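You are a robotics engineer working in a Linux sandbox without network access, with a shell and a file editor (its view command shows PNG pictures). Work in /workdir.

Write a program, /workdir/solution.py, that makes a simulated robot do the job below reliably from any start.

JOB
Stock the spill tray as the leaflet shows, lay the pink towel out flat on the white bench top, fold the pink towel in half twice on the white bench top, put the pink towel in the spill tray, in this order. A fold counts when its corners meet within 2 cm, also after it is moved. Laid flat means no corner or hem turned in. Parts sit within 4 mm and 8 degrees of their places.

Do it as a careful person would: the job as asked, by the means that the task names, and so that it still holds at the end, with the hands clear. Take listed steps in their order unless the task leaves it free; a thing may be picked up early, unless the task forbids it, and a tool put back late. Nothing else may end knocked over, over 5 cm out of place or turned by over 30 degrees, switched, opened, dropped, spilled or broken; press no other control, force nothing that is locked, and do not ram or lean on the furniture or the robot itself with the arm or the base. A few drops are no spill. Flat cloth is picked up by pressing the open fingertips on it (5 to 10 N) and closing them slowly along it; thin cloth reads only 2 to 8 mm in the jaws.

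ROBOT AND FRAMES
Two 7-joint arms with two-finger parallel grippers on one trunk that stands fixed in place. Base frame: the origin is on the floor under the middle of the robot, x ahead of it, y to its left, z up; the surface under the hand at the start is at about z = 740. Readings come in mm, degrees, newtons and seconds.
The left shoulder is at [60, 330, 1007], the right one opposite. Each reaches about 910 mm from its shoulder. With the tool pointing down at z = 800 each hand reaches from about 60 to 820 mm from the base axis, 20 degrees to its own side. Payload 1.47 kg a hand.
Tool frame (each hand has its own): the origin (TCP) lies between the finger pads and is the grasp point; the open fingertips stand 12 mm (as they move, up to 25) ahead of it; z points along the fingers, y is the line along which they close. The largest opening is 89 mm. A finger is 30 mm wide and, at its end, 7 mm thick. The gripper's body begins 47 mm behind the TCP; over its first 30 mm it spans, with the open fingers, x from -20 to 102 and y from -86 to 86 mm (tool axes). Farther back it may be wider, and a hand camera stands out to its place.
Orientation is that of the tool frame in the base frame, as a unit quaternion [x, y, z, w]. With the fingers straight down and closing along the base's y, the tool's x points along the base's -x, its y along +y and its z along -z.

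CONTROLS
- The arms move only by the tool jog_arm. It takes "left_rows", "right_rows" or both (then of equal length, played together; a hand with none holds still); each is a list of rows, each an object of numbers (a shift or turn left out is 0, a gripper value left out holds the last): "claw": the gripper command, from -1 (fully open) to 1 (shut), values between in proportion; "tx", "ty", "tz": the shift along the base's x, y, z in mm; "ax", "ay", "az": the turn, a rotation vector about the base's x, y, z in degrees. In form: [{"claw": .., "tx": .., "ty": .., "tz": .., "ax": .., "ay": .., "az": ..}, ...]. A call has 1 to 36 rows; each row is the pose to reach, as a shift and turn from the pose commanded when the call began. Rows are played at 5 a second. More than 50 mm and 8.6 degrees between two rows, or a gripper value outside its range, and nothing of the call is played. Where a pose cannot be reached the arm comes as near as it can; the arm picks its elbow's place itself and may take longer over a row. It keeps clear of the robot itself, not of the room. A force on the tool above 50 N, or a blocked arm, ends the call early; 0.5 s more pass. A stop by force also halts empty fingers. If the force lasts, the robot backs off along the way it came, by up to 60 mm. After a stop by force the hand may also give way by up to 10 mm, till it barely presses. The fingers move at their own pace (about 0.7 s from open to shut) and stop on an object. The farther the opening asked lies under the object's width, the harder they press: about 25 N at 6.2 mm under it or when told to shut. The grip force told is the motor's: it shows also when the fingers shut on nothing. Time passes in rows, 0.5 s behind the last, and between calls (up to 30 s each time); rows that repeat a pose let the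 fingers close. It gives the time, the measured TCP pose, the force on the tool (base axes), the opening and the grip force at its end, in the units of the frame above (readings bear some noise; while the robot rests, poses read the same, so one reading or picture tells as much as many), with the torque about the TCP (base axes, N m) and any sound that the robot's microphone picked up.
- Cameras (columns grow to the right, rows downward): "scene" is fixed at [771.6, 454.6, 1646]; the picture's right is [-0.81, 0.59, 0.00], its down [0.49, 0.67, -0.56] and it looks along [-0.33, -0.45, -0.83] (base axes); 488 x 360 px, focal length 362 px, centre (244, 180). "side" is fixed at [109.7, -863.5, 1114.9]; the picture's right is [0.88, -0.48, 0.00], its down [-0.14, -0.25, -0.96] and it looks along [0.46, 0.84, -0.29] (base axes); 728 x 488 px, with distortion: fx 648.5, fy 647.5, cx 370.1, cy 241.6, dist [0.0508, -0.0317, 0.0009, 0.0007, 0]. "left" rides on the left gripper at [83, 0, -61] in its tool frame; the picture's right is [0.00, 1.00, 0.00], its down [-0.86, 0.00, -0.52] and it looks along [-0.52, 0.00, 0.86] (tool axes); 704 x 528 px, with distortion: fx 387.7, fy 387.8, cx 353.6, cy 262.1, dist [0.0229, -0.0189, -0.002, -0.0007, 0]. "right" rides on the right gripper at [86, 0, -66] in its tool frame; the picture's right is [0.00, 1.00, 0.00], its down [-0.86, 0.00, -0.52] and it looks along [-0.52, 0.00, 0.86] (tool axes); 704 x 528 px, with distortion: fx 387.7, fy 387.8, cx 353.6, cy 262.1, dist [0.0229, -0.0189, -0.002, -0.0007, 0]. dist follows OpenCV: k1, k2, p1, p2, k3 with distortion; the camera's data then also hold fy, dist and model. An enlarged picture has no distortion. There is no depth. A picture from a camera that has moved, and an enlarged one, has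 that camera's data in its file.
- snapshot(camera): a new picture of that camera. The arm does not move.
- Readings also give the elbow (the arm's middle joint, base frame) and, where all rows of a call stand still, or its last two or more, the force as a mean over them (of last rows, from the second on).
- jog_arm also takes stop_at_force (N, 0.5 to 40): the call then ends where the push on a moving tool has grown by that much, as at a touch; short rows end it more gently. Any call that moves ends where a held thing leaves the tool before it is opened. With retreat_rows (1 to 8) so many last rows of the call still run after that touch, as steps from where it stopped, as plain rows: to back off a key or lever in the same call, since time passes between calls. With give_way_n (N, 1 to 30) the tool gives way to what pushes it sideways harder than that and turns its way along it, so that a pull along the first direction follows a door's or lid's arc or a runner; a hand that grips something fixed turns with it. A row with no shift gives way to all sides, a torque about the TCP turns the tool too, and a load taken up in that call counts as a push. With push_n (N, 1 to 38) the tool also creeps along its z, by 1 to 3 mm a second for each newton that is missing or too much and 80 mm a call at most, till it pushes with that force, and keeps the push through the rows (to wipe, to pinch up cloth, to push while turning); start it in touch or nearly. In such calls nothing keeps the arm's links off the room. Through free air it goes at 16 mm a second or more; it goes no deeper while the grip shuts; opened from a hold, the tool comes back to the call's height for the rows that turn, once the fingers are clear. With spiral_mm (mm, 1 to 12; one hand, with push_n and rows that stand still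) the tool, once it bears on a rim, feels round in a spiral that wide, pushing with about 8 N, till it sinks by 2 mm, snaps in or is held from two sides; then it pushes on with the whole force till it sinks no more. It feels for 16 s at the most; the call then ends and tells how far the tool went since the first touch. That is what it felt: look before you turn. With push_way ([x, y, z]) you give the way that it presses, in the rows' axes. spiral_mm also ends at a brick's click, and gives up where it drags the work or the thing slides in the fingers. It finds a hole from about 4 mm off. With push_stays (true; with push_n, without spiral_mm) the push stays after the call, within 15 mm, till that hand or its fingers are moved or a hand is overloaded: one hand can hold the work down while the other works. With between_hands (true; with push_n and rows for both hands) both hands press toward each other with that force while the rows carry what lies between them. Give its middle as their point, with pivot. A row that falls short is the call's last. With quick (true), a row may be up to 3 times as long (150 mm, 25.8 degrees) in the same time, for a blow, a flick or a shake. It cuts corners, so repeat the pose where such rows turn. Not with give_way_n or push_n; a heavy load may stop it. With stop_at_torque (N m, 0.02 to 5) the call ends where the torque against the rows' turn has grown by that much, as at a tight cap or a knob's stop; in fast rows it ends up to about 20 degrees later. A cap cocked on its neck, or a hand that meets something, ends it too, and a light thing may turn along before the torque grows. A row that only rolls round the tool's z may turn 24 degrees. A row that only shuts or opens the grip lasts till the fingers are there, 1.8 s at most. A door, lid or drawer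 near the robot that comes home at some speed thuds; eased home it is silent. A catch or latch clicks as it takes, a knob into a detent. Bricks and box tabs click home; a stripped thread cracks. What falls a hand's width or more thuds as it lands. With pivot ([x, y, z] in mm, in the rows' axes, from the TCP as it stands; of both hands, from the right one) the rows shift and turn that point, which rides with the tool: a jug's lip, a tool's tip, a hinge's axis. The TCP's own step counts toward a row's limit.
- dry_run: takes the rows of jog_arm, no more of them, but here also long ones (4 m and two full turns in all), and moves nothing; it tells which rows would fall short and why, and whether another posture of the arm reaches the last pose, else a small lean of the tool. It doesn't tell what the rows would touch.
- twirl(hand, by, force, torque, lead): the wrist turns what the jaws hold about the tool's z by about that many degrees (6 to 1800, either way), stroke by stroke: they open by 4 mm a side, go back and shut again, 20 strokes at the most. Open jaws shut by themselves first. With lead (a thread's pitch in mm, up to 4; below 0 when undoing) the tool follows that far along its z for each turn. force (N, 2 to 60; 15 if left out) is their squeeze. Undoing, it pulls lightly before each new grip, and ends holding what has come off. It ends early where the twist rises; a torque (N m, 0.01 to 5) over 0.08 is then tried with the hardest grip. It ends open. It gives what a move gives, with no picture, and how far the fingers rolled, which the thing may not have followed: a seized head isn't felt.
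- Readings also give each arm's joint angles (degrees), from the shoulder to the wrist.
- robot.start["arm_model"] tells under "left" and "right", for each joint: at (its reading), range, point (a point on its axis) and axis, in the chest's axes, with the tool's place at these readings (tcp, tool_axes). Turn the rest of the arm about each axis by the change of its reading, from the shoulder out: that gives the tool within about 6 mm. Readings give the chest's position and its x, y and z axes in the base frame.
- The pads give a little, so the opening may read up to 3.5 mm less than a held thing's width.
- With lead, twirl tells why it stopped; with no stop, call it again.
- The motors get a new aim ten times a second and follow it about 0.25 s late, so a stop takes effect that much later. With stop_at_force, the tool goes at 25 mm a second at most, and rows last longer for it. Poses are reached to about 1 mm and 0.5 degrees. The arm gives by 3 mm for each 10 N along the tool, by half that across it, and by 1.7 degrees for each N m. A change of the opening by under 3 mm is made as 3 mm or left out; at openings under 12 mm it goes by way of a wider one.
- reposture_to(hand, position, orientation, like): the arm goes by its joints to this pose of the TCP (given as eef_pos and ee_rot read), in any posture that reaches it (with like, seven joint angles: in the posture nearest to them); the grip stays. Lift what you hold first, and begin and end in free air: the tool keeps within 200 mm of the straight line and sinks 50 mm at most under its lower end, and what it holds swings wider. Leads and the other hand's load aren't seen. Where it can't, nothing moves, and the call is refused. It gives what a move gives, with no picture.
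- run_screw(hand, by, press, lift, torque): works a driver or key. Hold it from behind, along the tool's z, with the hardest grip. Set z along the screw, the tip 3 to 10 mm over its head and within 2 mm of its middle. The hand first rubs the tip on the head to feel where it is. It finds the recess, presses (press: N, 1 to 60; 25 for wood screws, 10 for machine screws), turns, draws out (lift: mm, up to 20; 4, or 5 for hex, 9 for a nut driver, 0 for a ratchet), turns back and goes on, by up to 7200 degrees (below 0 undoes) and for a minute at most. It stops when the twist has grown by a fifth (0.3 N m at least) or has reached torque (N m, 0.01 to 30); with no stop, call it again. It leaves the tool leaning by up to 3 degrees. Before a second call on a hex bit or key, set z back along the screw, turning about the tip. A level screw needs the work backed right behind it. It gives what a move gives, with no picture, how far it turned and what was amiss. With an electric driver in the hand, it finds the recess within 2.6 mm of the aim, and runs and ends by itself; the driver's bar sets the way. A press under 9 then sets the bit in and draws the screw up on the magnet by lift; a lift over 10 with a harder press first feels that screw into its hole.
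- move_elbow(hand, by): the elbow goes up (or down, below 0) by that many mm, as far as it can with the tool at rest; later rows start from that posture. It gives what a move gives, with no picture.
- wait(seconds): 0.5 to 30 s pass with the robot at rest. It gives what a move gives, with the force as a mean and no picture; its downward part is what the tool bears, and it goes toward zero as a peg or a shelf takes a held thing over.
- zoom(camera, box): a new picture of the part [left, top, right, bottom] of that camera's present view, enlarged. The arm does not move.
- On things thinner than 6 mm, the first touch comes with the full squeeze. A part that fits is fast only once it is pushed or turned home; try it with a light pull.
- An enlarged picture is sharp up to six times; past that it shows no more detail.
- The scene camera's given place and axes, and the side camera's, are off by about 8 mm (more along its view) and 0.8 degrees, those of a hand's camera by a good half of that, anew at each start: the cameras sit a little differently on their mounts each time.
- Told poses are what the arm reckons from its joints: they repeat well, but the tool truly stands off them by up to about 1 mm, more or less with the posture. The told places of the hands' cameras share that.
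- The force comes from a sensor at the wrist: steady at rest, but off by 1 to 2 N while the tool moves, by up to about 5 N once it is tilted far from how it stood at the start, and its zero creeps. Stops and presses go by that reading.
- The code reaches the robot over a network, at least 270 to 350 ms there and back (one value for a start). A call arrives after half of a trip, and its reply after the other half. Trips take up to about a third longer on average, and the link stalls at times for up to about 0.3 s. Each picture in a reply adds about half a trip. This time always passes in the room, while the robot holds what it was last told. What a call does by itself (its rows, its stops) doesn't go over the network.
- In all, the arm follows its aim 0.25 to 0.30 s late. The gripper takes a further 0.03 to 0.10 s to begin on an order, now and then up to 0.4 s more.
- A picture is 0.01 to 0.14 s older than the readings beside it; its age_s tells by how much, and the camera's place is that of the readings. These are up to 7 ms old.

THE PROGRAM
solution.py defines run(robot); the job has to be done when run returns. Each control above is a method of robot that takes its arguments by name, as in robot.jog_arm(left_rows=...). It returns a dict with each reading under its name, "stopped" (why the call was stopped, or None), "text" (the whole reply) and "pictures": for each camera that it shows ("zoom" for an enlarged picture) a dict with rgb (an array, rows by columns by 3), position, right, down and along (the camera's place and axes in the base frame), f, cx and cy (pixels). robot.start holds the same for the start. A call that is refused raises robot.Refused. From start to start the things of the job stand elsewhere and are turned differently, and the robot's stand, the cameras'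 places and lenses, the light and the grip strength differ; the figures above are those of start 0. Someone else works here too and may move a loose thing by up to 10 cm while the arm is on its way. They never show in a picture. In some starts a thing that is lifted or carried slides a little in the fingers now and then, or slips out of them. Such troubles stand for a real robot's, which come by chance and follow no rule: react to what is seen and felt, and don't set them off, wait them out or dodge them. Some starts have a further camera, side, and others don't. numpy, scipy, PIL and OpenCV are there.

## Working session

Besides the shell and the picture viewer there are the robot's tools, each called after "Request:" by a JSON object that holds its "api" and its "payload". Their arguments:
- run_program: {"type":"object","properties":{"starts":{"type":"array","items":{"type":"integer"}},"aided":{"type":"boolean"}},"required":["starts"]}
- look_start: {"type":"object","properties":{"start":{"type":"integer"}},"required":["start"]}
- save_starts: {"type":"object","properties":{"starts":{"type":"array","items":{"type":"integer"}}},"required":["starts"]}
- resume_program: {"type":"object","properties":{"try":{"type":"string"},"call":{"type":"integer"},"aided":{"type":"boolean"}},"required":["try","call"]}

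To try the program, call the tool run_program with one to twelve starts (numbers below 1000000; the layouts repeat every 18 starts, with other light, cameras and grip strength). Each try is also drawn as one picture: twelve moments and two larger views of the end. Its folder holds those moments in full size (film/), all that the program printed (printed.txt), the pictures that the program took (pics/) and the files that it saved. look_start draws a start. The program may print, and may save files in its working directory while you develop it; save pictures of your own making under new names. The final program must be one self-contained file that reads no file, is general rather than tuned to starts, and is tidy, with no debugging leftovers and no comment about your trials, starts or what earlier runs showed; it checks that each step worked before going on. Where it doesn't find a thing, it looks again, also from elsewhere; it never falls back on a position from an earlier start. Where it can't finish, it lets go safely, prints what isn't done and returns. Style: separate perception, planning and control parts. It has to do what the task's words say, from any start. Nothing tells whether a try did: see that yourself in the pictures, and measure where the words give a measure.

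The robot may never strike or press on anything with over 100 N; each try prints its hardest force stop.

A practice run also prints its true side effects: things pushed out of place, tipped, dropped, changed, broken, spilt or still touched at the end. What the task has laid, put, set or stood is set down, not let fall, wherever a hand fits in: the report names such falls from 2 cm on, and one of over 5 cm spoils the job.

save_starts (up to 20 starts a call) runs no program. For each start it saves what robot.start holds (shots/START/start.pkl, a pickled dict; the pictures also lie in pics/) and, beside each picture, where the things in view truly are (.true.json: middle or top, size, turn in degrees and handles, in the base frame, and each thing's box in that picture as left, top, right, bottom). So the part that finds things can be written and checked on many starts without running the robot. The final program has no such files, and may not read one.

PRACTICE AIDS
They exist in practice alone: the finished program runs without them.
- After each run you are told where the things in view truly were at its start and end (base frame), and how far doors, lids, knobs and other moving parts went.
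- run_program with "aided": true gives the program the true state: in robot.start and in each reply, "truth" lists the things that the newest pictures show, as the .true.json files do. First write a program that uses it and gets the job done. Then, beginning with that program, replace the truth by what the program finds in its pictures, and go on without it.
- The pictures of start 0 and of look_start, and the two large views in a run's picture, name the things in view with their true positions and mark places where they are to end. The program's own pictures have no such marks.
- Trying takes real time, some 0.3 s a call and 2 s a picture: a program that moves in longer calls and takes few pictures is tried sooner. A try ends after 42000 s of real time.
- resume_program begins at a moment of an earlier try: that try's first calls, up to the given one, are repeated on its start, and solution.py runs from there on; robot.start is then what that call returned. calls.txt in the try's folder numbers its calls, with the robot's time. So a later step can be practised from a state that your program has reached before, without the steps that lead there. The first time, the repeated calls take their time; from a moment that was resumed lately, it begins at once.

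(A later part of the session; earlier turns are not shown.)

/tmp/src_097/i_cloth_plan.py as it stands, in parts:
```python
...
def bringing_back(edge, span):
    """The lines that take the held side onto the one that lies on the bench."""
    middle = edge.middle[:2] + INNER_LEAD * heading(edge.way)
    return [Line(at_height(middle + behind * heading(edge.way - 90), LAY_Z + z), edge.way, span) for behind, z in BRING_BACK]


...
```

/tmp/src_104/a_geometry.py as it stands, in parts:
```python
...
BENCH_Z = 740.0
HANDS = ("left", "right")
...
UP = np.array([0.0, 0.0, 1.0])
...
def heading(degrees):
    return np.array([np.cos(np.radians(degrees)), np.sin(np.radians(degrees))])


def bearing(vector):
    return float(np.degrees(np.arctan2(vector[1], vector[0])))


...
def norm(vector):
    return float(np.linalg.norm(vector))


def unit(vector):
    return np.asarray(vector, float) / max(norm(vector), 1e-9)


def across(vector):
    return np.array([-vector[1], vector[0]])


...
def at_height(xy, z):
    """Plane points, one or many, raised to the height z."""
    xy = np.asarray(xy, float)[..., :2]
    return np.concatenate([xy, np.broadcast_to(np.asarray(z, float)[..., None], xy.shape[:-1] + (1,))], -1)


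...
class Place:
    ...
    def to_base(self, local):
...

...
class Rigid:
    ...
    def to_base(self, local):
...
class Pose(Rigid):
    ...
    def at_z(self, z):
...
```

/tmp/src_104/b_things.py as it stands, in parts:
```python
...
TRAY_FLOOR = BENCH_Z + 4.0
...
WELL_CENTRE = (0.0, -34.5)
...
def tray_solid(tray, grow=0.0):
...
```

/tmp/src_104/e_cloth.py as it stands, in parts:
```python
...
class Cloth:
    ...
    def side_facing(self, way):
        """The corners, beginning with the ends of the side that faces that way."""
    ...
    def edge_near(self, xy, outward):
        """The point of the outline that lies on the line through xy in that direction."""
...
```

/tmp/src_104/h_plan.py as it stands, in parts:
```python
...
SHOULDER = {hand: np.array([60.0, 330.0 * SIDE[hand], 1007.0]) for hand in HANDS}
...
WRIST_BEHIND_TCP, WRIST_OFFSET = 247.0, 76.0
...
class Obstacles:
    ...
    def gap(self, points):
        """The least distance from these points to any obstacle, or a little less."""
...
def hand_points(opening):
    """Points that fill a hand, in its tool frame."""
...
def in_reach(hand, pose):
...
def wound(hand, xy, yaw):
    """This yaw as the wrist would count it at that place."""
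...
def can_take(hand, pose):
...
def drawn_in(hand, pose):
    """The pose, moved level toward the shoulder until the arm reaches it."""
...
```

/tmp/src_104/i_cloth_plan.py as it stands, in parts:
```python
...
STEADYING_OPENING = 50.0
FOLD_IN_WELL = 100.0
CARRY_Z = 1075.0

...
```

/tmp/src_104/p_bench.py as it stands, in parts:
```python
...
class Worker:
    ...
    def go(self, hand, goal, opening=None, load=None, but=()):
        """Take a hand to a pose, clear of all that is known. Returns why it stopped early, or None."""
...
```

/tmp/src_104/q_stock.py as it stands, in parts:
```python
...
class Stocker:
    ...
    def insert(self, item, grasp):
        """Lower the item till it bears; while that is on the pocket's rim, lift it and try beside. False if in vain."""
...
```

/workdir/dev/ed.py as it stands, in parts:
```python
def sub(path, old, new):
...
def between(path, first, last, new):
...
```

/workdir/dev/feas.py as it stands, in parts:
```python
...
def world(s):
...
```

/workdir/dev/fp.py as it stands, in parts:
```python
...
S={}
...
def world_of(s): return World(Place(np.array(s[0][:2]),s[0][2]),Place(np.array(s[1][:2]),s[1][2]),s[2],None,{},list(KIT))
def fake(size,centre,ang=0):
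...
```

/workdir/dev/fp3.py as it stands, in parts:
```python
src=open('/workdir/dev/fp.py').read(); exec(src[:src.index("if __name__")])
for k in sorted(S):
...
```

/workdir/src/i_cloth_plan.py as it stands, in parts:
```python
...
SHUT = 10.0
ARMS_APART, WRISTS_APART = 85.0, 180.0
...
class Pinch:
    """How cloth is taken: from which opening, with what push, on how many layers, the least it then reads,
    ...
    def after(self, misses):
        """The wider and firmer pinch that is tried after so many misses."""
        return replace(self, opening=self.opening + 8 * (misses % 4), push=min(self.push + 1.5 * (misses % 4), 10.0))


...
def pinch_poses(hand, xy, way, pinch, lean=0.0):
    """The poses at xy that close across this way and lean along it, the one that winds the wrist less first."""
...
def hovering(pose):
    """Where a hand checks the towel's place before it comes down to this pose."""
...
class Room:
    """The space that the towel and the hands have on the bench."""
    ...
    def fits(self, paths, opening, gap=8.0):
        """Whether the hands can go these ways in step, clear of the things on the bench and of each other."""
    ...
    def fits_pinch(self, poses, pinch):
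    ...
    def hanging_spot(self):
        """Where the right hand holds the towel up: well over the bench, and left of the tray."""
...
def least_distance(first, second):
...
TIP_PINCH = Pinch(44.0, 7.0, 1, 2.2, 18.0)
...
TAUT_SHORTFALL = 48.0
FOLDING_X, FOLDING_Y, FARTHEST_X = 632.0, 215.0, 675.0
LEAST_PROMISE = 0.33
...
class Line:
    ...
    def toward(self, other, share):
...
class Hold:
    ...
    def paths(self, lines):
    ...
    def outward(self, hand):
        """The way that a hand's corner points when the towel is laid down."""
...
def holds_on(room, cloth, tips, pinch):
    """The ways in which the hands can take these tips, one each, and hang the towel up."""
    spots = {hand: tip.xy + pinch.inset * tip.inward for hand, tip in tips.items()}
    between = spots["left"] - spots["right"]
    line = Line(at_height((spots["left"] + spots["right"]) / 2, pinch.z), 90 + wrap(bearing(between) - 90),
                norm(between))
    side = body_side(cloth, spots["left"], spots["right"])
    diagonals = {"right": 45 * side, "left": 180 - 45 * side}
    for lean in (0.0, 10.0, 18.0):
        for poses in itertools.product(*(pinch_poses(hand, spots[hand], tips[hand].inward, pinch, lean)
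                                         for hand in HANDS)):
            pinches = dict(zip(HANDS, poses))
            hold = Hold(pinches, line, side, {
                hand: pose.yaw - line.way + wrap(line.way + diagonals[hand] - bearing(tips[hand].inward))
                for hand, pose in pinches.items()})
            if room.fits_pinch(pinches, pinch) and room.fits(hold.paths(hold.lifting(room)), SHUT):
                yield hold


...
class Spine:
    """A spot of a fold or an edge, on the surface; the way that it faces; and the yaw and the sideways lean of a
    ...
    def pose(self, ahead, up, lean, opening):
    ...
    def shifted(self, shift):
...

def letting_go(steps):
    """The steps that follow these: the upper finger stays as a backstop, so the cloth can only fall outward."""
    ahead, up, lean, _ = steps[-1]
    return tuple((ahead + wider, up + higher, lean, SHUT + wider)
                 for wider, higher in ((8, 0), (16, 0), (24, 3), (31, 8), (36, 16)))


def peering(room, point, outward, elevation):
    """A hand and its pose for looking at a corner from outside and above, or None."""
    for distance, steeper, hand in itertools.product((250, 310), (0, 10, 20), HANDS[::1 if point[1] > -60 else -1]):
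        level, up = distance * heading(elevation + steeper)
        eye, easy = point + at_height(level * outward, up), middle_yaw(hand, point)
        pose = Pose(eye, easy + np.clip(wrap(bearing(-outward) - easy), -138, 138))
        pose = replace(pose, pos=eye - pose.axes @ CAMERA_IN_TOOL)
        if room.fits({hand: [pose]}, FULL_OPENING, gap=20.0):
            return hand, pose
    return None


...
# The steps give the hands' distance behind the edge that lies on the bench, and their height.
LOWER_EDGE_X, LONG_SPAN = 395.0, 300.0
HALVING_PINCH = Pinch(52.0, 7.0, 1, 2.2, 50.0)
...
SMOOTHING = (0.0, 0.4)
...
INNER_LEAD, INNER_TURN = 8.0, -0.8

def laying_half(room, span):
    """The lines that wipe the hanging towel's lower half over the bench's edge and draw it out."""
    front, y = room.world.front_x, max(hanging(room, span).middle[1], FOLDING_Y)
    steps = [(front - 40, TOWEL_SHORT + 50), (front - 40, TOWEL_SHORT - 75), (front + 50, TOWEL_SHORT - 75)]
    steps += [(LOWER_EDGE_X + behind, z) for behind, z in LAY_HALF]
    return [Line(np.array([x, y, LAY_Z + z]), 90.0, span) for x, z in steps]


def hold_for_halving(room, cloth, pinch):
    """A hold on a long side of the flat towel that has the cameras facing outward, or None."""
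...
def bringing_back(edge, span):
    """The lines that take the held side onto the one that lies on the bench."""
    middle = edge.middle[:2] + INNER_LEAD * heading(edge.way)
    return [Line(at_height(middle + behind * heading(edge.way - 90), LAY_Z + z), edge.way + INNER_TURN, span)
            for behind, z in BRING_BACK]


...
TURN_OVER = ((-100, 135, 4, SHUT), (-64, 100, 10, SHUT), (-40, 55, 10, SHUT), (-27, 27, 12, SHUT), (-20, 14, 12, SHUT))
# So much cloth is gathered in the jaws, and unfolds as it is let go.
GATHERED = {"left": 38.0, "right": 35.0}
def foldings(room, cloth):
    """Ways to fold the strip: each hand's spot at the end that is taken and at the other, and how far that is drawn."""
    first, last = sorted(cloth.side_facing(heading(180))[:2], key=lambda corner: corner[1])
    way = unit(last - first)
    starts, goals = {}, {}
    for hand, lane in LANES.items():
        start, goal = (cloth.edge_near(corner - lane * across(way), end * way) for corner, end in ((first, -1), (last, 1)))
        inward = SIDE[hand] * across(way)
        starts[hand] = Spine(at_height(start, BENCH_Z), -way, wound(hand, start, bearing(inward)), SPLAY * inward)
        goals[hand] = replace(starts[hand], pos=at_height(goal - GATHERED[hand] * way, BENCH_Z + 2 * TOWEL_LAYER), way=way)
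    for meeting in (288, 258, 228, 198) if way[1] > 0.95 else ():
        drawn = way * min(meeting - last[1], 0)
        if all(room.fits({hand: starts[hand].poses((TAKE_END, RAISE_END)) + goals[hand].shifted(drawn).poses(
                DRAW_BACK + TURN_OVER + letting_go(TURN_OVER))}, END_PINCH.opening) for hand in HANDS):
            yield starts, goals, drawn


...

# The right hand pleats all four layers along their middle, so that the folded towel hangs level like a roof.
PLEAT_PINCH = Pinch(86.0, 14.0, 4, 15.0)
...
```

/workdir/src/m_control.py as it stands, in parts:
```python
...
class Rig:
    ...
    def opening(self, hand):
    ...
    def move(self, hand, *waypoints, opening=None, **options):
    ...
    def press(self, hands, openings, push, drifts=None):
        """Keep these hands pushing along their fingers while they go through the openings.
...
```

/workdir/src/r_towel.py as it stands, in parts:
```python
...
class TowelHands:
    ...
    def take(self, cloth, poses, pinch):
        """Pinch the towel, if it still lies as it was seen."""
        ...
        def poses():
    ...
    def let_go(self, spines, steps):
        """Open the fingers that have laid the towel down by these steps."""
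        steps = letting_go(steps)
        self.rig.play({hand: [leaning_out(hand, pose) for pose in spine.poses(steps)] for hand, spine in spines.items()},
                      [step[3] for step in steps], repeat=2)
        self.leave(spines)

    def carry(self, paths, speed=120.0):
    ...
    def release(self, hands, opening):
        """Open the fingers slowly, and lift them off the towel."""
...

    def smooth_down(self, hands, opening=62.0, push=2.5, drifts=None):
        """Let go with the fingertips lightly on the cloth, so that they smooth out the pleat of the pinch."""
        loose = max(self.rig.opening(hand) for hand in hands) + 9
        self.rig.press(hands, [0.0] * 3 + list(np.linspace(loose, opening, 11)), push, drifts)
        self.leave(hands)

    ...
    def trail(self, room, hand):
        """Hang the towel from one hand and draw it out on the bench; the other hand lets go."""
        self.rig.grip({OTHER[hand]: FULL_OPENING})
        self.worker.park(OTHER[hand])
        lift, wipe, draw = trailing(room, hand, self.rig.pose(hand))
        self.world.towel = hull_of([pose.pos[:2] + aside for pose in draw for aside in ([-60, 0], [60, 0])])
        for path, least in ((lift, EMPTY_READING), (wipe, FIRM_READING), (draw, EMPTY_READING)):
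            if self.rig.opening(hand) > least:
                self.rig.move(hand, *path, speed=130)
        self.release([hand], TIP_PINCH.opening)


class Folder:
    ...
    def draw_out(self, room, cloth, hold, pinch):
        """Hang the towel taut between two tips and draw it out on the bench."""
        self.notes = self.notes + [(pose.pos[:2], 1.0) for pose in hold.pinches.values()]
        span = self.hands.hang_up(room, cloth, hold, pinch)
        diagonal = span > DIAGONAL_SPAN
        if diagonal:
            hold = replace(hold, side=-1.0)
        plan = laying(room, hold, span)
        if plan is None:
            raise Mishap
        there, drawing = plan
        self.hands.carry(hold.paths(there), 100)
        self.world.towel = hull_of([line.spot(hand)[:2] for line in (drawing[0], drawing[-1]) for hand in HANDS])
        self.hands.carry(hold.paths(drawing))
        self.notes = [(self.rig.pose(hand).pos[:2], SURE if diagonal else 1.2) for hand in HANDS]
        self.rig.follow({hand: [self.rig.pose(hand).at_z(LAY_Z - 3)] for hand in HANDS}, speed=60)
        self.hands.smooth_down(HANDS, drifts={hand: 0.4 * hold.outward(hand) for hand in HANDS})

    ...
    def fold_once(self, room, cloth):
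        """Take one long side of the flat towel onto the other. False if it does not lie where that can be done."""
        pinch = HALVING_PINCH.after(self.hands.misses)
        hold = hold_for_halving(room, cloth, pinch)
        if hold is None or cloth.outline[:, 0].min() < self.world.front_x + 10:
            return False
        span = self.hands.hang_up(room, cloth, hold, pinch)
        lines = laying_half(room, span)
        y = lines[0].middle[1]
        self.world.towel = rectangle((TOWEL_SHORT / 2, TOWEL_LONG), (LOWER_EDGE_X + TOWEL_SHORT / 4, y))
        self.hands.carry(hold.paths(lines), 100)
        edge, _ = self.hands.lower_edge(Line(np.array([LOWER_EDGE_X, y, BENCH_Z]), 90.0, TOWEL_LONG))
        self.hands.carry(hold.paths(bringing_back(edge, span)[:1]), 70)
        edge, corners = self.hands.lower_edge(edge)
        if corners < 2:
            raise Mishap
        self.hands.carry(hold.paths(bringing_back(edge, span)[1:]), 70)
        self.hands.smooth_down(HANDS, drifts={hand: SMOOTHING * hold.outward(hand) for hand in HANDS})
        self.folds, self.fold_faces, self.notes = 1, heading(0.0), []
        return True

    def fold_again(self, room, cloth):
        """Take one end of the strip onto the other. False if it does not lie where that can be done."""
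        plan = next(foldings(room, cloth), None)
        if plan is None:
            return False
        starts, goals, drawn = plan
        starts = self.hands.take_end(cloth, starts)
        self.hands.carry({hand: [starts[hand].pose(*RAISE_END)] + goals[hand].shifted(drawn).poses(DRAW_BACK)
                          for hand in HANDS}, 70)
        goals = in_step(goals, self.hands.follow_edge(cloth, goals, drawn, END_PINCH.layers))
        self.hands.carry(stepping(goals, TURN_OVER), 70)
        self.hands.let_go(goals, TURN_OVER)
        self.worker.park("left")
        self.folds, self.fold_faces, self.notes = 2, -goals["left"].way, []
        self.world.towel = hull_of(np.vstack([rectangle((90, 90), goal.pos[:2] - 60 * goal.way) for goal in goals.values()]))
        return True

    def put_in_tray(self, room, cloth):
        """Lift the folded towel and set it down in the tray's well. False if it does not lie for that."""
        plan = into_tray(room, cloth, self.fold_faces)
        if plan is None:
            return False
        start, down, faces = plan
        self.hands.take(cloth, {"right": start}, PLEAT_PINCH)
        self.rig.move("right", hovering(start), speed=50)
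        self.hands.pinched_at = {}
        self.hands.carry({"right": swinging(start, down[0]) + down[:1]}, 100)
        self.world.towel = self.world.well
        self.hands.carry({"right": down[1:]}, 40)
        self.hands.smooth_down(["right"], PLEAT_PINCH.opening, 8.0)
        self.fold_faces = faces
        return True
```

```bash
cd /workdir && cat dev/obsv.py; cat dev/sq.py; python3 dev/sq.py '101_*' | cut -c1-420
```

```text
import os
"""obsv.py cols runs... : top-down crops of the observe pictures (f1/f2 by default)"""
exec(open('/workdir/dev/common.py').read())
import re
ims=[]; pat=os.environ.get('F','[12]')
for run in sorted(r for p in sys.argv[2:] for r in glob.glob('/workdir/runs/'+p)):
    d={e['tag']:e for e in pickle.load(open(run+'/data.pkl','rb'))}
    for m in re.finditer(r'\[(\d+) t\d+\] observe f%s cover \S+ mid \[(.*?)\]'%pat,open(run+'/log.txt').read()):
        e=d[m[1]]; v=View(e['pic'],e['white'],e['mount']); mid=np.array(m[2].split(),float); s=0.9
        g=np.stack(np.meshgrid(np.arange(-215,215,s),np.arange(-125,125,s)),-1); P=at_height(mid-g[...,::-1],752.)
        px=v.project(P).astype(np.float32); im=cv2.remap(v.rgb[...,::-1],px[...,0],px[...,1],cv2.INTER_CUBIC); cv2.putText(im,run[-11:]+' '+m[1],(3,14),0,0.5,(0,0,255),1); ims.append(im)
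n=int(sys.argv[1]); ims+=[ims[0]*0]*(-len(ims)%n); cv2.imwrite('/workdir/view/a.png',np.vstack([np.hstack(ims[k:k+n]) for k in range(0,len(ims),n)]))
"""sq.py runs : one compact line per start of the towel steps"""
import re,sys,glob
for run in [r for a in sys.argv[1:] for r in sorted(glob.glob('/workdir/runs/'+a),key=lambda r:int(r.split('start')[1]))]:
    log=open(run+'/log.txt').read(); out=[]
    for l in log[log.find('STATE'):].splitlines():
        m=re.search(r'\[(\d+) t\d+\] observe f(\d) cover (\S+).*sides \[(.*?)\] mis \[(.*?)\] dbt (\S+)',l)
        if m:
            rel=re.search(r'REL (.*)',l); c=float(m[3])
            out.append('\n   @%s f%s %s %s'%(m[1],m[2],','.join(m[4].split()),re.sub(r'z\[.*?\]|well.*| ',lambda m:'W' if m[0][0]=='w' else '',rel[1]).replace('],[','|').replace('[[','').replace(']]',' ') if rel else '') if m[2]!='0' else '@%s:%s'%(m[1],m[3][1:] if c<1 else m[3])+('')); continue
        m=re.search(r'take( FAILED)? \{(.*?)\}',l)
        if m: out.append(('FAIL' if m[1] else '')+'['+' '.join(re.findall(r"'(\d@\d+)'",m[2]))+']'); continue
        m=re.search(r"stretch \('span', (\d+), 'side', (\S)",l)
        if m: out.append('s'+m[1]+('-' if m[2]=='-' else '+')); continue
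        if l.startswith('PAR'): out.append(re.sub(r"[' :,]|\.0\b",'',l.split(' ',2)[2]))
        elif re.match('  (REJECTED|NO PLAN|cannot|out of)',l): out.append(l.strip())
        elif 'follow_end' in l: out.append('fe'+l.split('],',1)[1].replace(' ',''))
        elif 'shake_out' in l: out.append('T')
        elif 'LOST' in l: out.append('LOST'+''.join(re.findall(r"'(\w)': \(0\.",l)))
        elif 'scoop' in l and ' t' in l: out.append('scoop'+l.split('scoop')[1].split(',')[0][2:])
        elif re.search(r"press \{'\w': \(0\.",l): out.append('miss')
        elif re.search('Error|Trouble|Refused|DONE',l) and not l.startswith('  '): out.append(l[:60] if 'DONE' not in l else 'DONE')
    print(run.split('start')[1]+':',*out)
60: @163:.33 [2@18] T @177:.45 [1@19] T @190:.58 [1@18 2@20] s231+ @210:.73 [3@18 2@17] s342- @232:1.02 {pBs1} [3@49 2@49] LOSTl @251:.97 [0@17 1@17] LOSTl @270:1.00 [0@16 1@16] LOSTl @289:1.00 [0@18 1@17] s334+ @310:1.01 {pAs0} miss FAIL[3@19 2@18] @328:1.00 [3@18 2@17] s330- @349:.91 [2@15] T @362:.60 [2@3 3@18] s348- @385:1.02 {pAs1} [2@18 3@15] LOSTl @404:1.00 {pBs0} [2@51 3@47] s293- @431:.49 [2@16 0@17] s433- @
61: @186:.34 [2@18] T @200:.43 [2@10 0@18] s424- @231:.59 [3@18 0@20] s243+ @251:1.02 {pAs1} NO PLAN 0 [1@16 0@18] s350- @274:.97 [1@16 0@16] s343- @296:.97 [3@19 0@16] s243+ @316:1.02 {pBs0} NO PLAN 0 [1@16 0@17] LOSTl @337:.41 [0@19 2@67] s348- @373:.67 [3@20 2@18] s339+ LOSTl @398:.41 [2@16 0@19] s442- @433:.50 @445:.50 @457:.50 @469:.50 [0@9] T @483:.55 [0@16 2@11] s433- @515:.56 [0@9 2@9] s442- @548:.56 [0@11 2@
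62: @228:.37 [3@19 1@19] s448+ @275:.56 [3@22 2@19] s331+ @300:.51 [2@18 1@12] s243+ @321:.83 [2@20 1@17] s239+ @342:1.00 {pBs1} NO PLAN 0 [3@17] T @355:.38 [3@19 1@22] s442+ LOSTr @392:.40 [3@18 1@15] s442- @425:.59 [2@19 1@14] s240+ @445:1.00 {pAs0} NO PLAN 0 [2@19 1@19] s238+ @465:1.02 {pAs1} NO PLAN 0 [0@17 1@16] s339- @487:1.00 {pAs0} [0@19 1@15] s338- 
   @514 f1 379,137,370,139 10,14|2,-4  [2@103 2@20] 
   @535 f2 181,131,186,141 -5,0|-10,1|-22,-8 max23 
   @570 f2 197,128,184,113 12,-8|-6,-4|-24,9 max40W REJECTED 2 [1@49] T @585:.38 [2@18 0@17] s420- @622:.42 [2@24 3@20] s325+ @644:.47 [0@15] T @658:.55 miss FAIL[0@18 1@18] @676:.54 [1@19 2@13] s230+ @696:1.00 {pBs1} NO PLAN 0 [1@17 2@19] s241+ @716:1.02 {pAs1} NO PLAN 0 [3@17 2@16] s342- @738:.94 [1@18 2@17] s244+ @758:1.02 {pBs1} NO PLAN 0 [3@16 2@16] s339- @780:.94 [1@16] T @793:.39 [1@24 2@91] s367+ @820:.47 [3@
63: @241:.31 [2@13] T @255:.36 [2@18 0@18] s442- @290:.50 [3@20 0@15] s242+ @310:.93 [3@21 0@18] s236+ @330:1.02 {pAs1} NO PLAN 0 [1@17 0@15] LOSTl @351:.40 [0@19 2@17] s443- @392:.38 [3@22 2@15] s334+ @413:1.02 {pAs1} [0@19 1@16] s334- 
   @439 f1 379,140,369,138 11,16|2,-3  [2@105 2@21] 
   @460 f2 178,139,175,141 -2,0|-14,13|-21,4 max21 
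   @495 f2 196,131,179,113 14,-19|-5,0|-18,9 max42W REJECTED 2 [0@93] T @509:.36 [3@11] T @522:.40 [3@17 2@58] s359- @546:1.01 [0@20 1@17] s339+ @568:1.02 {pBs0} [3@51 2@48] s303- @596:.50 [0@21] T @610:.39 [1@14] T @623:.52 [2@20 3@52] s355+ @657:.58 [2@21] T @671:.52 [2@17 0@64] s415- @703:.55 [2@14] T @716:.44 [1@19 0@7] s322+ @745:.53 [1@21] T @759:.39 [2@21 0@20] s433+ @807:.58 [2@22 0@6] s442- @840:.59 [3@20 0@
64: @286:.32 [2@18] T @300:.47 [2@4 3@55] s319- @325:.53 [3@18] T @338:.47 [3@17 1@18] s442- @373:.48 [2@17 1@15] s226+ @395:1.00 {pBs0} NO PLAN 0 [2@18 1@19] s239+ @415:1.02 {pAs1} NO PLAN 0 [0@18 1@17] s343- @437:1.01 {pAs1} [0@17 1@15] s341- 
   @464 f1 379,137,366,139 13,15|-1,-1  [2@104 2@20] 
   @485 f2 174,136,180,140 0,-2|-4,3|-13,-12 max17 
   @521 f2 184,132,178,130 9,-19|-8,6|-29,19 max53W [2@165] T @549:.37 [2@42 0@16] s369+ @586:.56 [3@15 0@16] s241- @607:.82 [2@17 1@19] s248+ @628:1.01 {pBs1} NO PLAN 0 [2@18 0@16] s442+ @663:.58 [3@18 0@10] s235+ @683:.92 [2@17] T @697:.50 [3@19 0@11] s243+ @717:.94 [2@19 1@13] s245- @737:.93 [3@19 0@19] s244+ @757:1.02 {pAs1} NO PLAN 0 [1@17 0@16] s352- @780:1.01 {pBs0} [1@49 0@48] s297- 
   @805 f1 362,144,378,134 20,16|7,0  [3@102 3@19] 
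   @826 f2 179,141,176,137 0,7|2,1|0,-11 max18 
   @862 f2 183,112,191,128 12,-9|16,-10|1,-6 max19W [3@168] T @889:.35 [1@18] T @902:.36 [1@22 0@14] s328+ @923:.84 [1@19 0@23] s334+ @944:.89 [1@18 0@21] s334+ @965:1.00 {pAs0} [2@18 3@17] s341- 
   @992 f1 379,138,370,137 13,18|-2,2  [0@108 0@22] 
   @1013 f2 180,135,179,143 7,-4|-1,8|-7,1 max14 
   @1049 f2 181,146,165,124 16,-15|-13,29|-21,35 max62W REJECTED 2 [0@26] T @1066:.40 [0@19] T @1080:.47 [0@18] T @1094:.46 [0@14 2@17] s442- @1127:.59 [1@19 2@17] s240+
65:
66: @223:.34 [1@17] T @237:.48 [1@47] T @251:.45 [2@82 3@15] LOSTr @269:.46 [1@23 3@17] s406+ @300:.46 [0@19 3@12] s240+ @320:1.01 {pAs0} [2@18 3@16] s339- 
   @347 f1 371,139,379,135 15,15|0,2  [0@102 0@20] 
   @378 f2 185,140,181,135 -2,1|-4,6|-13,-5 max14 
   @414 f2 184,125,175,131 8,-10|0,1|-9,5 max23W [0@144] T @447:.28 [0@21] T @462:.38 [1@21] T @476:.38 [1@22 3@16] LOSTl @502:.51 [3@21 0@20] s227+ @522:.98 [1@15 0@17] s342- @544:1.00 {pBs1} [1@48 0@48] s299- 
   @569 f1 368,142,380,135 15,11|4,-1  [3@102 3@20] 
   @590 f2 186,140,168,138 -1,4|5,-4|-7,-10 max15 
   @626 f2 186,132,163,145 1,-6|1,-9|-12,-9 max15W [3@39] T @653:.45 [3@79 2@18] s259- @679:.56 [3@17 2@16] s333- @701:1.00 {pAs0} [3@18 2@17] s336- 
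   @728 f1 370,144,380,135 11,13|9,-2  [1@98 2@14] 
   @749 f2 193,139,180,134 0,9|26,-7|14,-17 max30 
   @785 f2 202,131,172,136 17,-20|30,-27|16,-25 max40W REJECTED 2 [0@21] T @799:.39 [1@10] T @813:.39 [0@17] T @827:.47 [0@19 1@21] s321+ @849:.80 [1@19 2@18] s241+ @869:1.02 {pAs0} [3@17 2@15] s342- 
   @896 f1 369,142,379,133 9,14|1,6  [1@102 2@15] 
   @917 f2 189,140,171,136 5,2|12,-11|0,-17 max19 
   @953 f2 191,126,166,153 19,-15|24,-29|10,-31 max38W [1@41] T @980:.46 [1@17 0@18] s321- @1006:.98 [1@16 0@18] s334- @1027:1.01 {pBs0} [1@46 0@47] s304- 
   @1052 f1 365,144,378,137 19,14|7,4  [3@102 3@20] 
   @1073 f2 180,141,186,136 3,7|17,0|16,-17 max26
67: @153:.40 [3@19 1@21] s422+ @194:.60 [3@20 2@19] s330+ @217:.48 [2@19 1@11] s227+ @237:.81 [2@18 1@11] s238+ @257:1.03 {pAs1} [0@17 1@16] s339- 
   @284 f1 381,136,368,138 15,16|5,4  [2@103 2@21] 
   @315 f2 179,136,186,142 2,5|6,0|-11,-12 max21 
   @350 f2 184,115,181,130 2,1|-1,-8|-15,-5 max18W [2@44] T @378:.52 [2@19 0@18] s442- @413:.61 [3@19 0@16] s240+ @433:.97 [3@17 0@19] s240+ @453:1.04 {pBs0} [1@49 0@48] s303- @480:.41 [1@8 3@17] s442- @515:.60 [0@19 3@15] s252+ @536:1.03 {pBs1} [2@50 3@46] s300- 
   @561 f1 382,134,370,139 9,14|7,1  [0@103 3@19] 
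   @582 f2 175,141,180,144 0,6|3,-3|-6,-5 max12 
   @618 f2 183,119,184,126 3,-2|5,-13|-9,-3 max17W [0@166] T @646:.40 [2@21 1@19] s190+ @666:1.02 {pAs1} [0@18 1@18] s333- 
   @692 f1 381,141,368,141 18,18|2,-2  [2@103 2@21] 
   @713 f2 200,139,181,128 1,0|6,10|-15,1 max22 
   @748 f2 184,98,196,127 4,-6|13,-10|-16,10 max35W REJECTED 2 [0@51] T @763:.47 [2@18] T @777:.57 [2@14 0@21] s442- @812:.60 [3@19 0@12] s247+ @832:.98 [3@19 0@18] s239+ @852:1.03 {pBs1} [1@48 0@49] s300- @879:.54 [1@11 3@16] s442- @914:.63 [1@21 0@18] s330+ @935:1.02 {pAs1} [2@18 3@18] s340- 
   @962 f1 382,140,369,141 15,17|5,-1  REJECTED 1 [1@32 0@44] s322- @983:1.00 {pAs0} [2@17 3@16] s340-
68: @191:.33 [2@17] T @205:.59 [1@19 3@18] s415+ @251:.60 [0@19 3@18] s236+ @271:1.02 {pBs0} [2@48 3@48] s301- 
   @296 f1 379,136,370,141 15,11|9,1  [0@103 0@21] 
   @327 f2 184,140,180,136 1,9|10,8|0,-3 max14 
   @363 f2 190,112,189,130 8,-5|15,1|-2,8 max18W [1@171] T @393:.30 [3@19] T @406:.50 [3@24 1@14] s406- @437:.61 [2@19 1@27] s204+ @457:.77 [2@19 0@62] s397- @487:.63 [1@19 0@50] s370+ @514:.81 [2@18] T @528:.47 [2@11 0@67] s423+ @561:.67 [1@19 0@18] s333+ @582:1.02 {pAs1} [2@17 3@16] s334- 
   @608 f1 364,135,380,139 14,14|6,-9  [0@106 0@22] 
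   @629 f2 188,140,179,136 -5,3|-8,13|-26,8 max26 
   @664 f2 182,133,176,129 6,-7|-7,12|-23,21 max40W [0@168] T @692:.32 [2@18] T @706:.43 [2@18 0@16] s442- @743:.49 [3@21 0@19] s240+ @763:1.01 {pAs0} NO PLAN 0 [3@21 1@14] s442- @798:.59 [2@19 1@10] s245+ @818:1.01 {pBs0} [0@49 1@49] s298- 
   @843 f1 378,137,363,135 12,14|8,1  [2@105 2@22] 
   @864 f2 175,136,181,143 1,7|5,2|-3,-2 max9 
   @900 f2 180,138,176,132 4,-5|-5,12|-19,22 max36W REJECTED 2 [2@171] T @915:.36 [0@18] T @929:.46 @941:.45 [2@17] T @955:.46 [3@19] T @968:.53 [3@23 2@21] s340+ @990:.84 [2@18 1@16] s244+ @1010:1.02 {pBs0} [0@50 1@50] s300- 
   @1035 f1 379,136,364,140 16,14|5,0  [2@101 2@20] 
   @1056 f2 178,139,177,136 0,5|-1,2|-6,-13 max19
69: @217:.29 [2@20] T @231:.36 [3@12] T @244:.39 [2@8] T @257:.43 [0@19] T @271:.48 @283:.46 [0@16 1@19] s330+ @304:.98 [3@18 2@18] LOSTl @323:.98 [0@18 1@17] s339+ @345:1.02 {pBs1} [3@50 2@49] s298- @372:.42 [1@14] T @386:.53 [0@20] T @400:.37 [2@20] T @414:.42 [1@18 3@17] s442+ @463:.59 [0@19 3@12] s238+ @483:1.00 {pAs0} NO PLAN 0 [2@16 3@18] s343- @505:1.02 {pBs1} [2@46 3@48] s302- 
   @530 f1 382,140,376,120 -21,17|4,1  [3@98 3@6] 
   @551 f2 187,134,191,141 2,2|3,5|-4,11 max11 
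   @587 f2 186,133,171,126 9,-11|12,-11|-12,14 max34W REJECTED 2 [2@52] T @602:.50 [0@16 2@47] s424- @635:.49 [3@18 2@35] s361+ @659:.89 [0@17 1@19] s334- @680:.96 [0@15 1@19] s339- @702:.98 [0@16 1@18] s334- @723:.94 [0@15 1@18] s339- @745:.98 [0@14] T @759:.47 [0@25 2@18] s433+ @793:.58 miss FAIL[1@19 2@13] @811:.59 [1@19 2@15] s229+ @831:.76 [1@13] T @844:.56 [1@17 3@16] s442+ @877:.60 [0@19 3@17] s240+ @897:.81 [
70: @181:.37 [1@17] T @195:.37 [3@16] T @208:.50 [3@10 2@17] s342- @230:.96 [0@19 1@18] s333+ @251:1.01 {pBs0} [3@49 2@48] s297- 
   @276 f1 370,146,376,135 23,12|2,7  [1@99 1@20] 
   @307 f2 181,141,185,138 7,1|24,-6|21,-24 max31 
   @343 f2 179,131,191,130 21,-21|26,-15|20,-18 max30W [3@46] T @375:.25 [3@65] T @390:.39 [1@19 3@19] s445+ @435:.59 [0@19 3@10] s243+ @455:1.00 {pAs1} [2@17 3@16] s339- 
   @482 f1 381,133,369,140 14,13|-2,3  [0@102 0@20] 
   @503 f2 190,139,175,136 4,-2|4,-4|-11,-20 max23 
   @539 f2 173,138,189,120 4,-3|2,-7|-11,-4 max15W [0@42] T @567:.50 [0@19 2@17] s442+ @602:.59 [1@18 2@9] s242+ @623:.73 [0@18 2@14] s442- @658:.49 [0@21 1@21] s330+ @679:.96 [1@17] T @692:.49 [1@24 2@39] s241+ @712:.90 [1@13 0@17] s328- @733:.94 [3@19 0@14] s246+ @753:1.02 {pAs0} [1@16 0@17] s340- 
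   @780 f1 370,141,380,135 8,12|7,0  [3@102 0@15] 
   @801 f2 194,143,177,134 1,7|22,-7|5,-9 max25 
   @834 f2 182,121,200,125 8,-8|13,-1|-10,17 max31W [3@146] T @862:.49 [1@18] T @875:.36 [2@81 0@16] LOSTr @893:.32 [1@16] T @907:.42 [1@11 0@17] s332- @930:.42 [3@12] T @943:.61 [3@15 1@20] s442- @978:.59 [2@19 1@13] s243+ @998:1.01 {pAs1} [0@18 1@18] s340- 
   @1025 f1 378,138,369,137 12,16|-3,1  [2@105 2@21] 
   @1046 f2 172,135,180,141 3,-5|-3,0|-12,-13 max17
71: @203:.31 [2@18] T @217:.35 [2@7 0@18] s442- @252:.45 [3@19 0@15] s237+ @273:.96 [3@17 0@17] s237+ @293:1.02 {pBs1} [1@47 0@49] s300- @320:.39 [1@16 0@7] s348- @343:.62 [1@12 0@4] s365- @370:.63 [1@18 0@6] s357- @394:.65 [1@16 3@10] s340- @416:.64 [1@16] T @430:.38 [1@19 3@12] s442- @465:.62 [0@18 3@13] s245+ @485:1.00 {pAs0} NO PLAN 0 [0@18 2@18] s442+ @520:.59 [1@17 2@12] s240+ @541:.78 [1@13 2@13] s244+ @562:1.
   @589 f1 369,141,380,129 14,15|-2,5  [1@105 1@22] 
   @610 f2 181,139,173,139 4,-2|2,-8|-8,-17 max19 
   @645 f2 170,127,183,130 8,-17|-6,-1|-13,-5 max24W [1@49] T @673:.65 [1@18 3@28] s433- @707:.60 [0@18 3@19] s195+ @727:.62 [1@19 3@9] s433- @761:.51 [0@17 3@10] s235+ @784:1.02 {pBs1} [2@50 3@47] s300- @812:.49 [2@19 0@16] s433- @846:.55 [1@18 0@13] s334+ @867:.90 [2@19 3@17] s333- @888:1.02 {pAs0} [2@19 3@13] s334- 
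   @914 f1 381,139,370,141 10,17|5,0  [0@104 3@21] 
   @935 f2 180,139,181,135 1,4|-3,10|-17,2 max18 
   @970 f2 169,126,182,123 7,-7|-2,4|-14,8 max26W [0@168] T @998:.34 [2@18] T @1012:.42 [2@18 0@34] s442- @1047:.58 [3@18 0@20] LOSTl
```

```bash
cd /workdir && python3 - <<'EOF'
import sys; sys.path.insert(0,'dev')
from ed import *
P='src/i_cloth_plan.py'
between(P,"LOWER_EDGE_X, LONG_SPAN = ","\n\ndef laying_half",'''LOWER_EDGE_X, LONG_SPAN = 395.0, 339.0
LAY_HALF = ((170, 90), (145, 104))
BRING_BACK = ((142, 104), (120, 110), (87, 92), (56, 64), (34, 38), (19, 18), (13, 3))
# The upper layer will lie inside the second fold, where it gains in length.
INNER_LEAD = 7.0
''')
sub(P,"edge.way + INNER_TURN, span)","edge.way, span)")
sub(P,"push=min(self.push + 1.5 * (misses % 4), 10.0))","push=self.push + misses % 4)")
sub(P,"opening=self.opening + 8 * (misses % 4),","opening=min(self.opening + 8 * (misses % 4), 86.0),")
between(P,"def letting_go","\n\ndef peering",'''def letting_go(steps, width):
    """The steps that follow these: the upper finger stays as a backstop, so the cloth can only fall outward."""
    ahead, up, lean, _ = steps[-1]
    return tuple((ahead + share * width, up + higher, lean, SHUT + share * width)
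                 for share, higher in ((0.22, 0), (0.44, 0), (0.67, 3), (0.86, 8), (1.0, 16)))
''')
sub(P,"letting_go(TURN_OVER))}","LET_END_GO)}")
sub(P,"# So much cloth is gathered","LET_END_GO = letting_go(TURN_OVER, 36.0)\n# So much cloth is gathered")
s=open(P).read(); s=s[:s.index("# The right hand pleats all four")]+'''# The right hand gathers the folded towel's second fold into a pleat, which grips all four layers. The hanging end
# is let down in the well and drawn along its floor, and the pleat springs open as it is let go.
PLEAT_PINCH = Pinch(76.0, 14.0, 4, 15.0)
TAKE_FOLD = (0.5, 6, 5, PLEAT_PINCH.opening)
LAY_IN = ((-195, 163, 0, SHUT), (-195, 118, 0, SHUT), (-150, 101, 0, SHUT), (-105, 71, 0, SHUT), (-70, 43, 0, SHUT),
          (-57, 28, 0, SHUT))
LET_FOLD_GO = letting_go(LAY_IN, 66.0)
FOLD_IN_WELL = 100.0
CARRY_Z = 1050.0


def swinging(start, goal):
    """The right hand's way across, high enough for the hanging towel to clear what stands in the tray."""
    return [drawn_in("right", start.toward(goal, share).at_z(CARRY_Z)) for share in np.linspace(0, 1, 9)]


def into_tray(room, cloth, facing):
    """Where the folded towel's second fold lies and where it is to lie in the well, or None."""
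    tray, corners = room.world.tray, cloth.side_facing(facing)
    way = unit(corners[0] + corners[1] - corners[2] - corners[3])
    edge = at_height(cloth.edge_near((corners[0] + corners[1]) / 2 + PLEAT_ASIDE * across(way), way), BENCH_Z)
    options = []
    for turn, end, aside in itertools.product((90, -90), (0, 180), (10, 0, -10)):
        start = Spine(edge, way, wound("right", edge, bearing(way) + turn))
        onward = heading(tray.yaw + end)
        xy = tray.to_base(WELL_CENTRE) + FOLD_IN_WELL * onward + (aside + PLEAT_ASIDE) * across(onward)
        goal = Spine(at_height(xy, TRAY_FLOOR), onward, wound("right", xy, bearing(onward) + turn))
        if room.fits_pinch({"right": start.pose(*TAKE_FOLD)}, PLEAT_PINCH) and all(
                room.fits({"right": [goal.pose(*step)]}, step[3], gap=1.0) for step in LAY_IN + LET_FOLD_GO):
            options.append((abs(goal.yaw - start.yaw) - 5 * aside, start, goal))
    return min(options, key=lambda option: option[0])[1:] if options else None
'''
s=s.replace("FOLD_IN_WELL = 100.0\n","FOLD_IN_WELL, PLEAT_ASIDE = 100.0, 0.0\n")
open(P,'w').write(s)
R='src/r_towel.py'
sub(R,'''that have laid the towel down by these steps."""
        steps = letting_go(steps)
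''','''that have laid the towel down, by these steps."""
''')
sub(R,"let_go(goals, TURN_OVER)","let_go(goals, LET_END_GO)")
sub(R,"HALVING_PINCH.after","TIP_PINCH.after")
sub(R,"self.hands.smooth_down(HANDS, drifts={hand: 0.4 * hold.outward(hand) for hand in HANDS})","self.hands.smooth_down(HANDS, hold)")
sub(R,"self.hands.smooth_down(HANDS, drifts={hand: SMOOTHING * hold.outward(hand) for hand in HANDS})","self.hands.smooth_down(HANDS, hold)")
sub(R,"def smooth_down(self, hands, opening=62.0, push=2.5, drifts=None):","def smooth_down(self, hands, hold=None):")
sub(R,"        self.rig.press(hands, [0.0] * 3 + list(np.linspace(loose, opening, 11)), push, drifts)","        drifts = hold and {hand: 0.4 * hold.outward(hand) for hand in hands}\n        self.rig.press(hands, [0.0] * 3 + list(np.linspace(loose, 62.0, 11)), 2.5, drifts)")
sub(R,"self.release([hand], TIP_PINCH.opening)","self.release([hand], self.rig.opening(hand) + 40)")
s=open(R).read(); s=s[:s.index("        start, down, faces = plan")]+'''        start, goal = plan[0].pose(*TAKE_FOLD), plan[1]
        down = goal.poses(LAY_IN)
        self.hands.take(cloth, {"right": start}, PLEAT_PINCH)
        self.rig.move("right", start.shifted(80 * UP), speed=50)
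        self.hands.pinched_at = {}
        self.hands.carry({"right": swinging(start, down[0]) + down[:1]}, 100)
        self.world.towel = self.world.well
        self.hands.carry({"right": down[1:]}, 40)
        self.hands.let_go({"right": goal}, LET_FOLD_GO)
        self.fold_faces = goal.way
        return True
'''
open(R,'w').write(s)
EOF
cat > dev/fp4.py <<'EOF'
"""where a lengthwise flat towel can be taken by a long side"""
src=open('/workdir/dev/fp.py').read(); exec(src[:src.index("if __name__")])
creasing=lambda *a:0.01
ys=range(60,260,20)
for k in sorted(S,key=lambda k:S[k][2])[::2]:
    room=Room(world_of(S[k])); fx=room.world.front_x
    for x in sorted({min(max(fx+404,632),675)-172,max(fx+404,632)-172-10}):
        print('%2d'%k,int(fx),int(room.hanging_spot[1]+120),int(x),*[''.join('.x'[hold_for_halving(room,fake((376,276),(x,y),a),TIP_PINCH) is not None] for a in(-4,0,4)) for y in ys])
print('              ',*['%3d'%y for y in ys])
EOF
cat dev/common.py; time python3 dev/fp4.py; python3 dev/fp3.py
```

```text
import sys,glob,pickle,json
sys.path.insert(0,'/workdir/dev')
from montage import mont
for f in sorted(glob.glob('/workdir/src/*.py')): exec(compile(open(f).read(),f,'exec'))
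def tdict(tr):
    return {t['name']+('T' if 'top' in t else ''):t for t in tr}
def start_truth(s):
    T={}
    for f in glob.glob(f'/workdir/shots/{s}/pics/*.true.json'): T.update(tdict(json.load(open(f))['things']))
    return T
def start(s): return pickle.load(open(f'/workdir/shots/{s}/start.pkl','rb'))
def save(im,name='a'): cv2.imwrite(f'/workdir/view/{name}.png',np.ascontiguousarray(im[...,::-1]) if im.ndim==3 else im)
def poly(im,px,col,closed=True,k=1):
    cv2.polylines(im,[np.round(((np.asarray(px)+.5)*k-.5)*16).astype(np.int32)],closed,col,1,cv2.LINE_AA,4)
def loadpic(path):
    p=json.load(open(path[:-4]+'.json')); p['rgb']=cv2.imread(path)[...,::-1].copy(); return p
11 216 90 450 xxx xxx xx. xxx xxx xxx xxx xx. x.. ...
11 216 90 460 x.x x.x x.. x.. x.x xxx xx. x.. ... ...
 4 216 117 450 ..x ..x ... ... ... ... ... ... ... ...
 4 216 117 460 ..x ..x ... ... ... ... ... ... ... ...
16 218 90 450 xxx xxx xxx xxx xxx xxx xxx xx. x.. ...
16 218 90 460 xxx xxx xxx xxx xxx xxx xx. x.. ... ...
12 218 90 450 xxx xxx xxx xxx xxx xxx xxx xx. x.. ...
12 218 90 460 xxx xxx xxx xxx xxx xxx xx. x.. ... ...
17 220 90 450 ..x ..x ... ... ..x .xx xxx xx. x.. ...
17 220 90 460 ..x ..x ... ... ... .xx xx. x.. ... ...
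14 268 105 490 xxx xxx xxx xx. xx. x.. ... ... ... ...
14 268 105 500 xxx xxx xx. xx. x.. ... ... ... ... ...
 5 316 90 503 xxx xxx xx. x.. x.. ... ... ... ... ...
 5 316 90 538 x.x ... ... ... ... ... ... ... ... ...
 9 318 90 503 xxx xxx xx. x.. x.. ... ... ... ... ...
 9 318 90 540 x.x ... ... ... ... ... ... ... ... ...
15 320 90 503 xxx xxx xx. x.. x.. ... ... ... ... ...
15 320 90 542 x.x ... ... ... ... ... ... ... ... ...
                60  80 100 120 140 160 180 200 220 240
 0 +10@247 +10@281 +10@288 +10@295 +10@303
 1 +10@247 +10@281 +10@288 +10@295 +10@303
 2 +10@247 +10@281 +10@288 +10@295 +10@303
 3 +10@247 +10@281 +10@288 +10@295 +10@303
 4 +10@247 +10@281 +10@288 +10@295 +10@303
 5 +10@247 +10@281 +10@288 +10@295 +10@303
 6 +10@247 +10@281 +10@288 +10@295 +10@303
 7 +10@247 +10@281 +10@288 +10@295 +10@303
 8 +10@247 +10@281 +10@288 +10@295 +10@303
 9 +10@247 +10@281 +10@288 +10@295 +10@303
10 +10@247 +10@281 +10@288 +10@295 +10@303
11 +10@247 +10@281 +10@288 +10@295 +10@303
12 +10@247 +10@281 +10@288 +10@295 +10@303
13 +10@247 +10@281 +10@288 +10@295 +10@303
14 +10@247 +10@281 +10@288 +10@295 +10@303
15 +10@247 +10@281 +10@288 +10@295 +10@303
16 +10@247 +10@281 +10@288 +10@295 +10@303
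17 +10@247 +10@281 +10@288 +10@295 +10@303
real	0m16.210s
user	0m14.869s
sys	0m1.407s
```

```bash
cd /workdir && cat > dev/fp5.py <<'EOF'
src=open('/workdir/dev/fp.py').read(); exec(src[:src.index("if __name__")])
creasing=lambda *a:0.01
import collections
def why(room,paths,opening,gap=8):
    for hand,path in paths.items():
        for pose in path:
            if not in_reach(hand,pose): return 'reach '+hand
            if not can_take(hand,pose): return 'yaw '+hand
    points=hand_points(opening)
    for poses in zip(*paths.values()):
        if room.obstacles.gap([p.to_base(points) for p in poses])<gap: return 'obst'
        g=[p.to_base(points[points[:,2]>-90]) for p in poses]; w=[p.to_base([0,0,-WRIST_BEHIND_TCP])[:2] for p in poses]
        arms=[np.linspace(SHOULDER[h][:2],x,20) for h,x in zip(paths,w)]
        if least_distance(*g)<14: return 'grip'
        if norm(w[0]-w[1])<WRISTS_APART: return 'wrist'
        if least_distance(*arms)<ARMS_APART: return 'arms %d'%least_distance(*arms)
for k,x,y in ((5,526,90),(9,526,110),(4,455,117),(17,460,100),(14,508,140)):
    room=Room(world_of(S[k])); cl=fake((376,276),(x,y),0); print(k,x,y,'tray maxy',tray_solid(room.world.tray)[:,1].max().round(),'leaflet',S[k][1])
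    tips=[min(cl.tips(),key=lambda t:norm(t.xy-c)) for c in cl.corners()]
    for l,r in (tips[:2],tips[2:]):
        T={'left':l,'right':r}; out=[]
        for lean in (0,10,18):
            PP=[pinch_poses(h,T[h].xy+18*T[h].inward,T[h].inward,TIP_PINCH,lean) for h in HANDS]; out.append('|%d:%d,%d'%(lean,*map(len,PP)))
            for ps in itertools.product(*PP):
                P=dict(zip(HANDS,ps))
                if all(heading(P[h].yaw)@T[h].inward<0 for h in HANDS): out.append(why(room,{h:[p] for h,p in P.items()},44) or 'hov:%s'%why(room,{h:[hovering(p)] for h,p in P.items()},89))
        print('  ',l.xy.round(),r.xy.round(),*out,len(list(holds_on(room,cl,T,TIP_PINCH))))
print([(k,int(S[k][2]),int(tray_solid(world_of(S[k]).tray)[:,1].max()),[int(v) for v in S[k][1]]) for k in sorted(S)])
EOF
python3 dev/fp5.py
```

```text
5 526 90 tray maxy -220.0 leaflet [896.0, -258.0, -92.0]
   [338. -48.] [714. -48.] |0:2,2 hov:reach right |10:2,0 |18:2,0 0
   [714. 228.] [338. 228.] |0:2,2 arms 61 |10:2,2 arms 53 |18:2,2 arms 42 0
9 526 110 tray maxy -174.0 leaflet [900.0, -266.0, -84.0]
   [338. -28.] [714. -28.] |0:2,0 |10:2,0 |18:2,0 0
   [714. 248.] [338. 248.] |0:2,2 arms 51 |10:2,2 arms 42 |18:2,2 arms 32 0
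4 455 117 tray maxy -62.0 leaflet [736.0, -86.0, -92.0]
   [267. -21.] [643. -21.] |0:2,2 obst |10:2,2 obst |18:2,2 obst 0
   [643. 255.] [267. 255.] |0:2,2 arms 54 |10:2,2 arms 39 |18:2,2 arms 24 0
17 460 100 tray maxy -126.0 leaflet [728.0, -194.0, -96.0]
   [272. -38.] [648. -38.] |0:2,2 obst |10:2,2 obst |18:2,2 obst 0
   [648. 238.] [272. 238.] |0:2,2 arms 63 |10:2,2 arms 51 |18:2,2 arms 37 0
14 508 140 tray maxy -74.0 leaflet [844.0, -114.0, -82.0]
   [320.   2.] [696.   2.] |0:2,0 |10:2,0 |18:2,0 0
   [696. 278.] [320. 278.] |0:2,2 arms 38 |10:2,2 arms 21 |18:2,2 arms 8 0
[(0, 268, -157, [796, -242, -96]), (1, 268, -107, [864, -178, -88]), (2, 218, -90, [744, -158, -90]), (3, 216, -226, [772, -298, -96]), (4, 216, -62, [736, -86, -92]), (5, 316, -220, [896, -258, -92]), (6, 218, -81, [752, -210, -90]), (7, 320, -199, [864, -362, -90]), (8, 318, -328, [864, -170, -92]), (9, 318, -173, [900, -266, -84]), (10, 320, -225, [872, -298, -94]), (11, 216, -245, [768, -202, -90]), (12, 218, -305, [748, -286, -100]), (13, 218, -176, [760, -354, -90]), (14, 268, -74, [844, -114, -82]), (15, 320, -149, [912, -150, -90]), (16, 218, -103, [768, -250, -98]), (17, 220, -125, [728, -194, -96])]
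```

```bash
cd /workdir && python3 - <<'EOF'
import sys; sys.path.insert(0,'dev')
from ed import *
P='src/i_cloth_plan.py'
sub(P,'''    for lean in (0.0, 10.0, 18.0):
        for poses in itertools.product(*(pinch_poses(hand, spots[hand], tips[hand].inward, pinch, lean)
                                         for hand in HANDS)):''','''    for leans in ((0, 0), (0, -10), (10, 10), (8, -16), (18, 18)):
        for poses in itertools.product(*(pinch_poses(hand, spots[hand], tips[hand].inward, pinch, lean)
                                         for hand, lean in zip(HANDS, leans))):''')
sub(P,"632.0, 215.0, 675.0","632.0, 215.0, 702.0")
sub('dev/fp4.py',"sorted({min(max(fx+404,632),675)-172,max(fx+404,632)-172-10})","[min(max(fx+404,632),702)-172]")
sub('dev/fp4.py',"[::2]","")
EOF
python3 dev/fp4.py
```

```text
11 216 90 460 x.x x.x x.. x.. xxx xxx xxx xx. x.. ...
 3 216 90 460 xxx xxx xxx xxx xxx xxx xxx xx. x.. ...
 4 216 117 460 ..x ..x ... ... ... ... ... ... ... ...
13 218 90 460 xxx xxx xxx xxx xxx xxx xxx xx. x.. ...
16 218 90 460 xxx xxx xxx xxx xxx xxx xxx xx. x.. ...
 2 218 90 460 ..x ..x ... ... ... ... ... xx. x.. ...
12 218 90 460 xxx xxx xxx xxx xxx xxx xxx xx. x.. ...
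 6 218 98 460 ..x ..x ... ..x .xx xxx xxx xx. x.. ...
17 220 90 460 ..x ..x ... ... ..x .xx xxx xx. x.. ...
 1 268 90 500 xxx xxx xxx xxx xxx xx. ... ... ... ...
14 268 105 500 xxx xxx xxx xxx xxx xx. ... ... ... ...
 0 268 90 500 xxx xxx xxx xxx xxx xx. ... ... ... ...
 5 316 90 530 xxx xxx xx. xx. ... ... ... ... ... ...
 8 318 90 530 xxx xxx xx. xx. ... ... ... ... ... ...
 9 318 90 530 xxx xxx xx. xx. ... ... ... ... ... ...
10 320 90 530 xxx xxx xx. xx. ... ... ... ... ... ...
15 320 90 530 xxx xxx xx. xx. ... ... ... ... ... ...
 7 320 90 530 xxx xxx xx. xx. ... ... ... ... ... ...
                60  80 100 120 140 160 180 200 220 240
```

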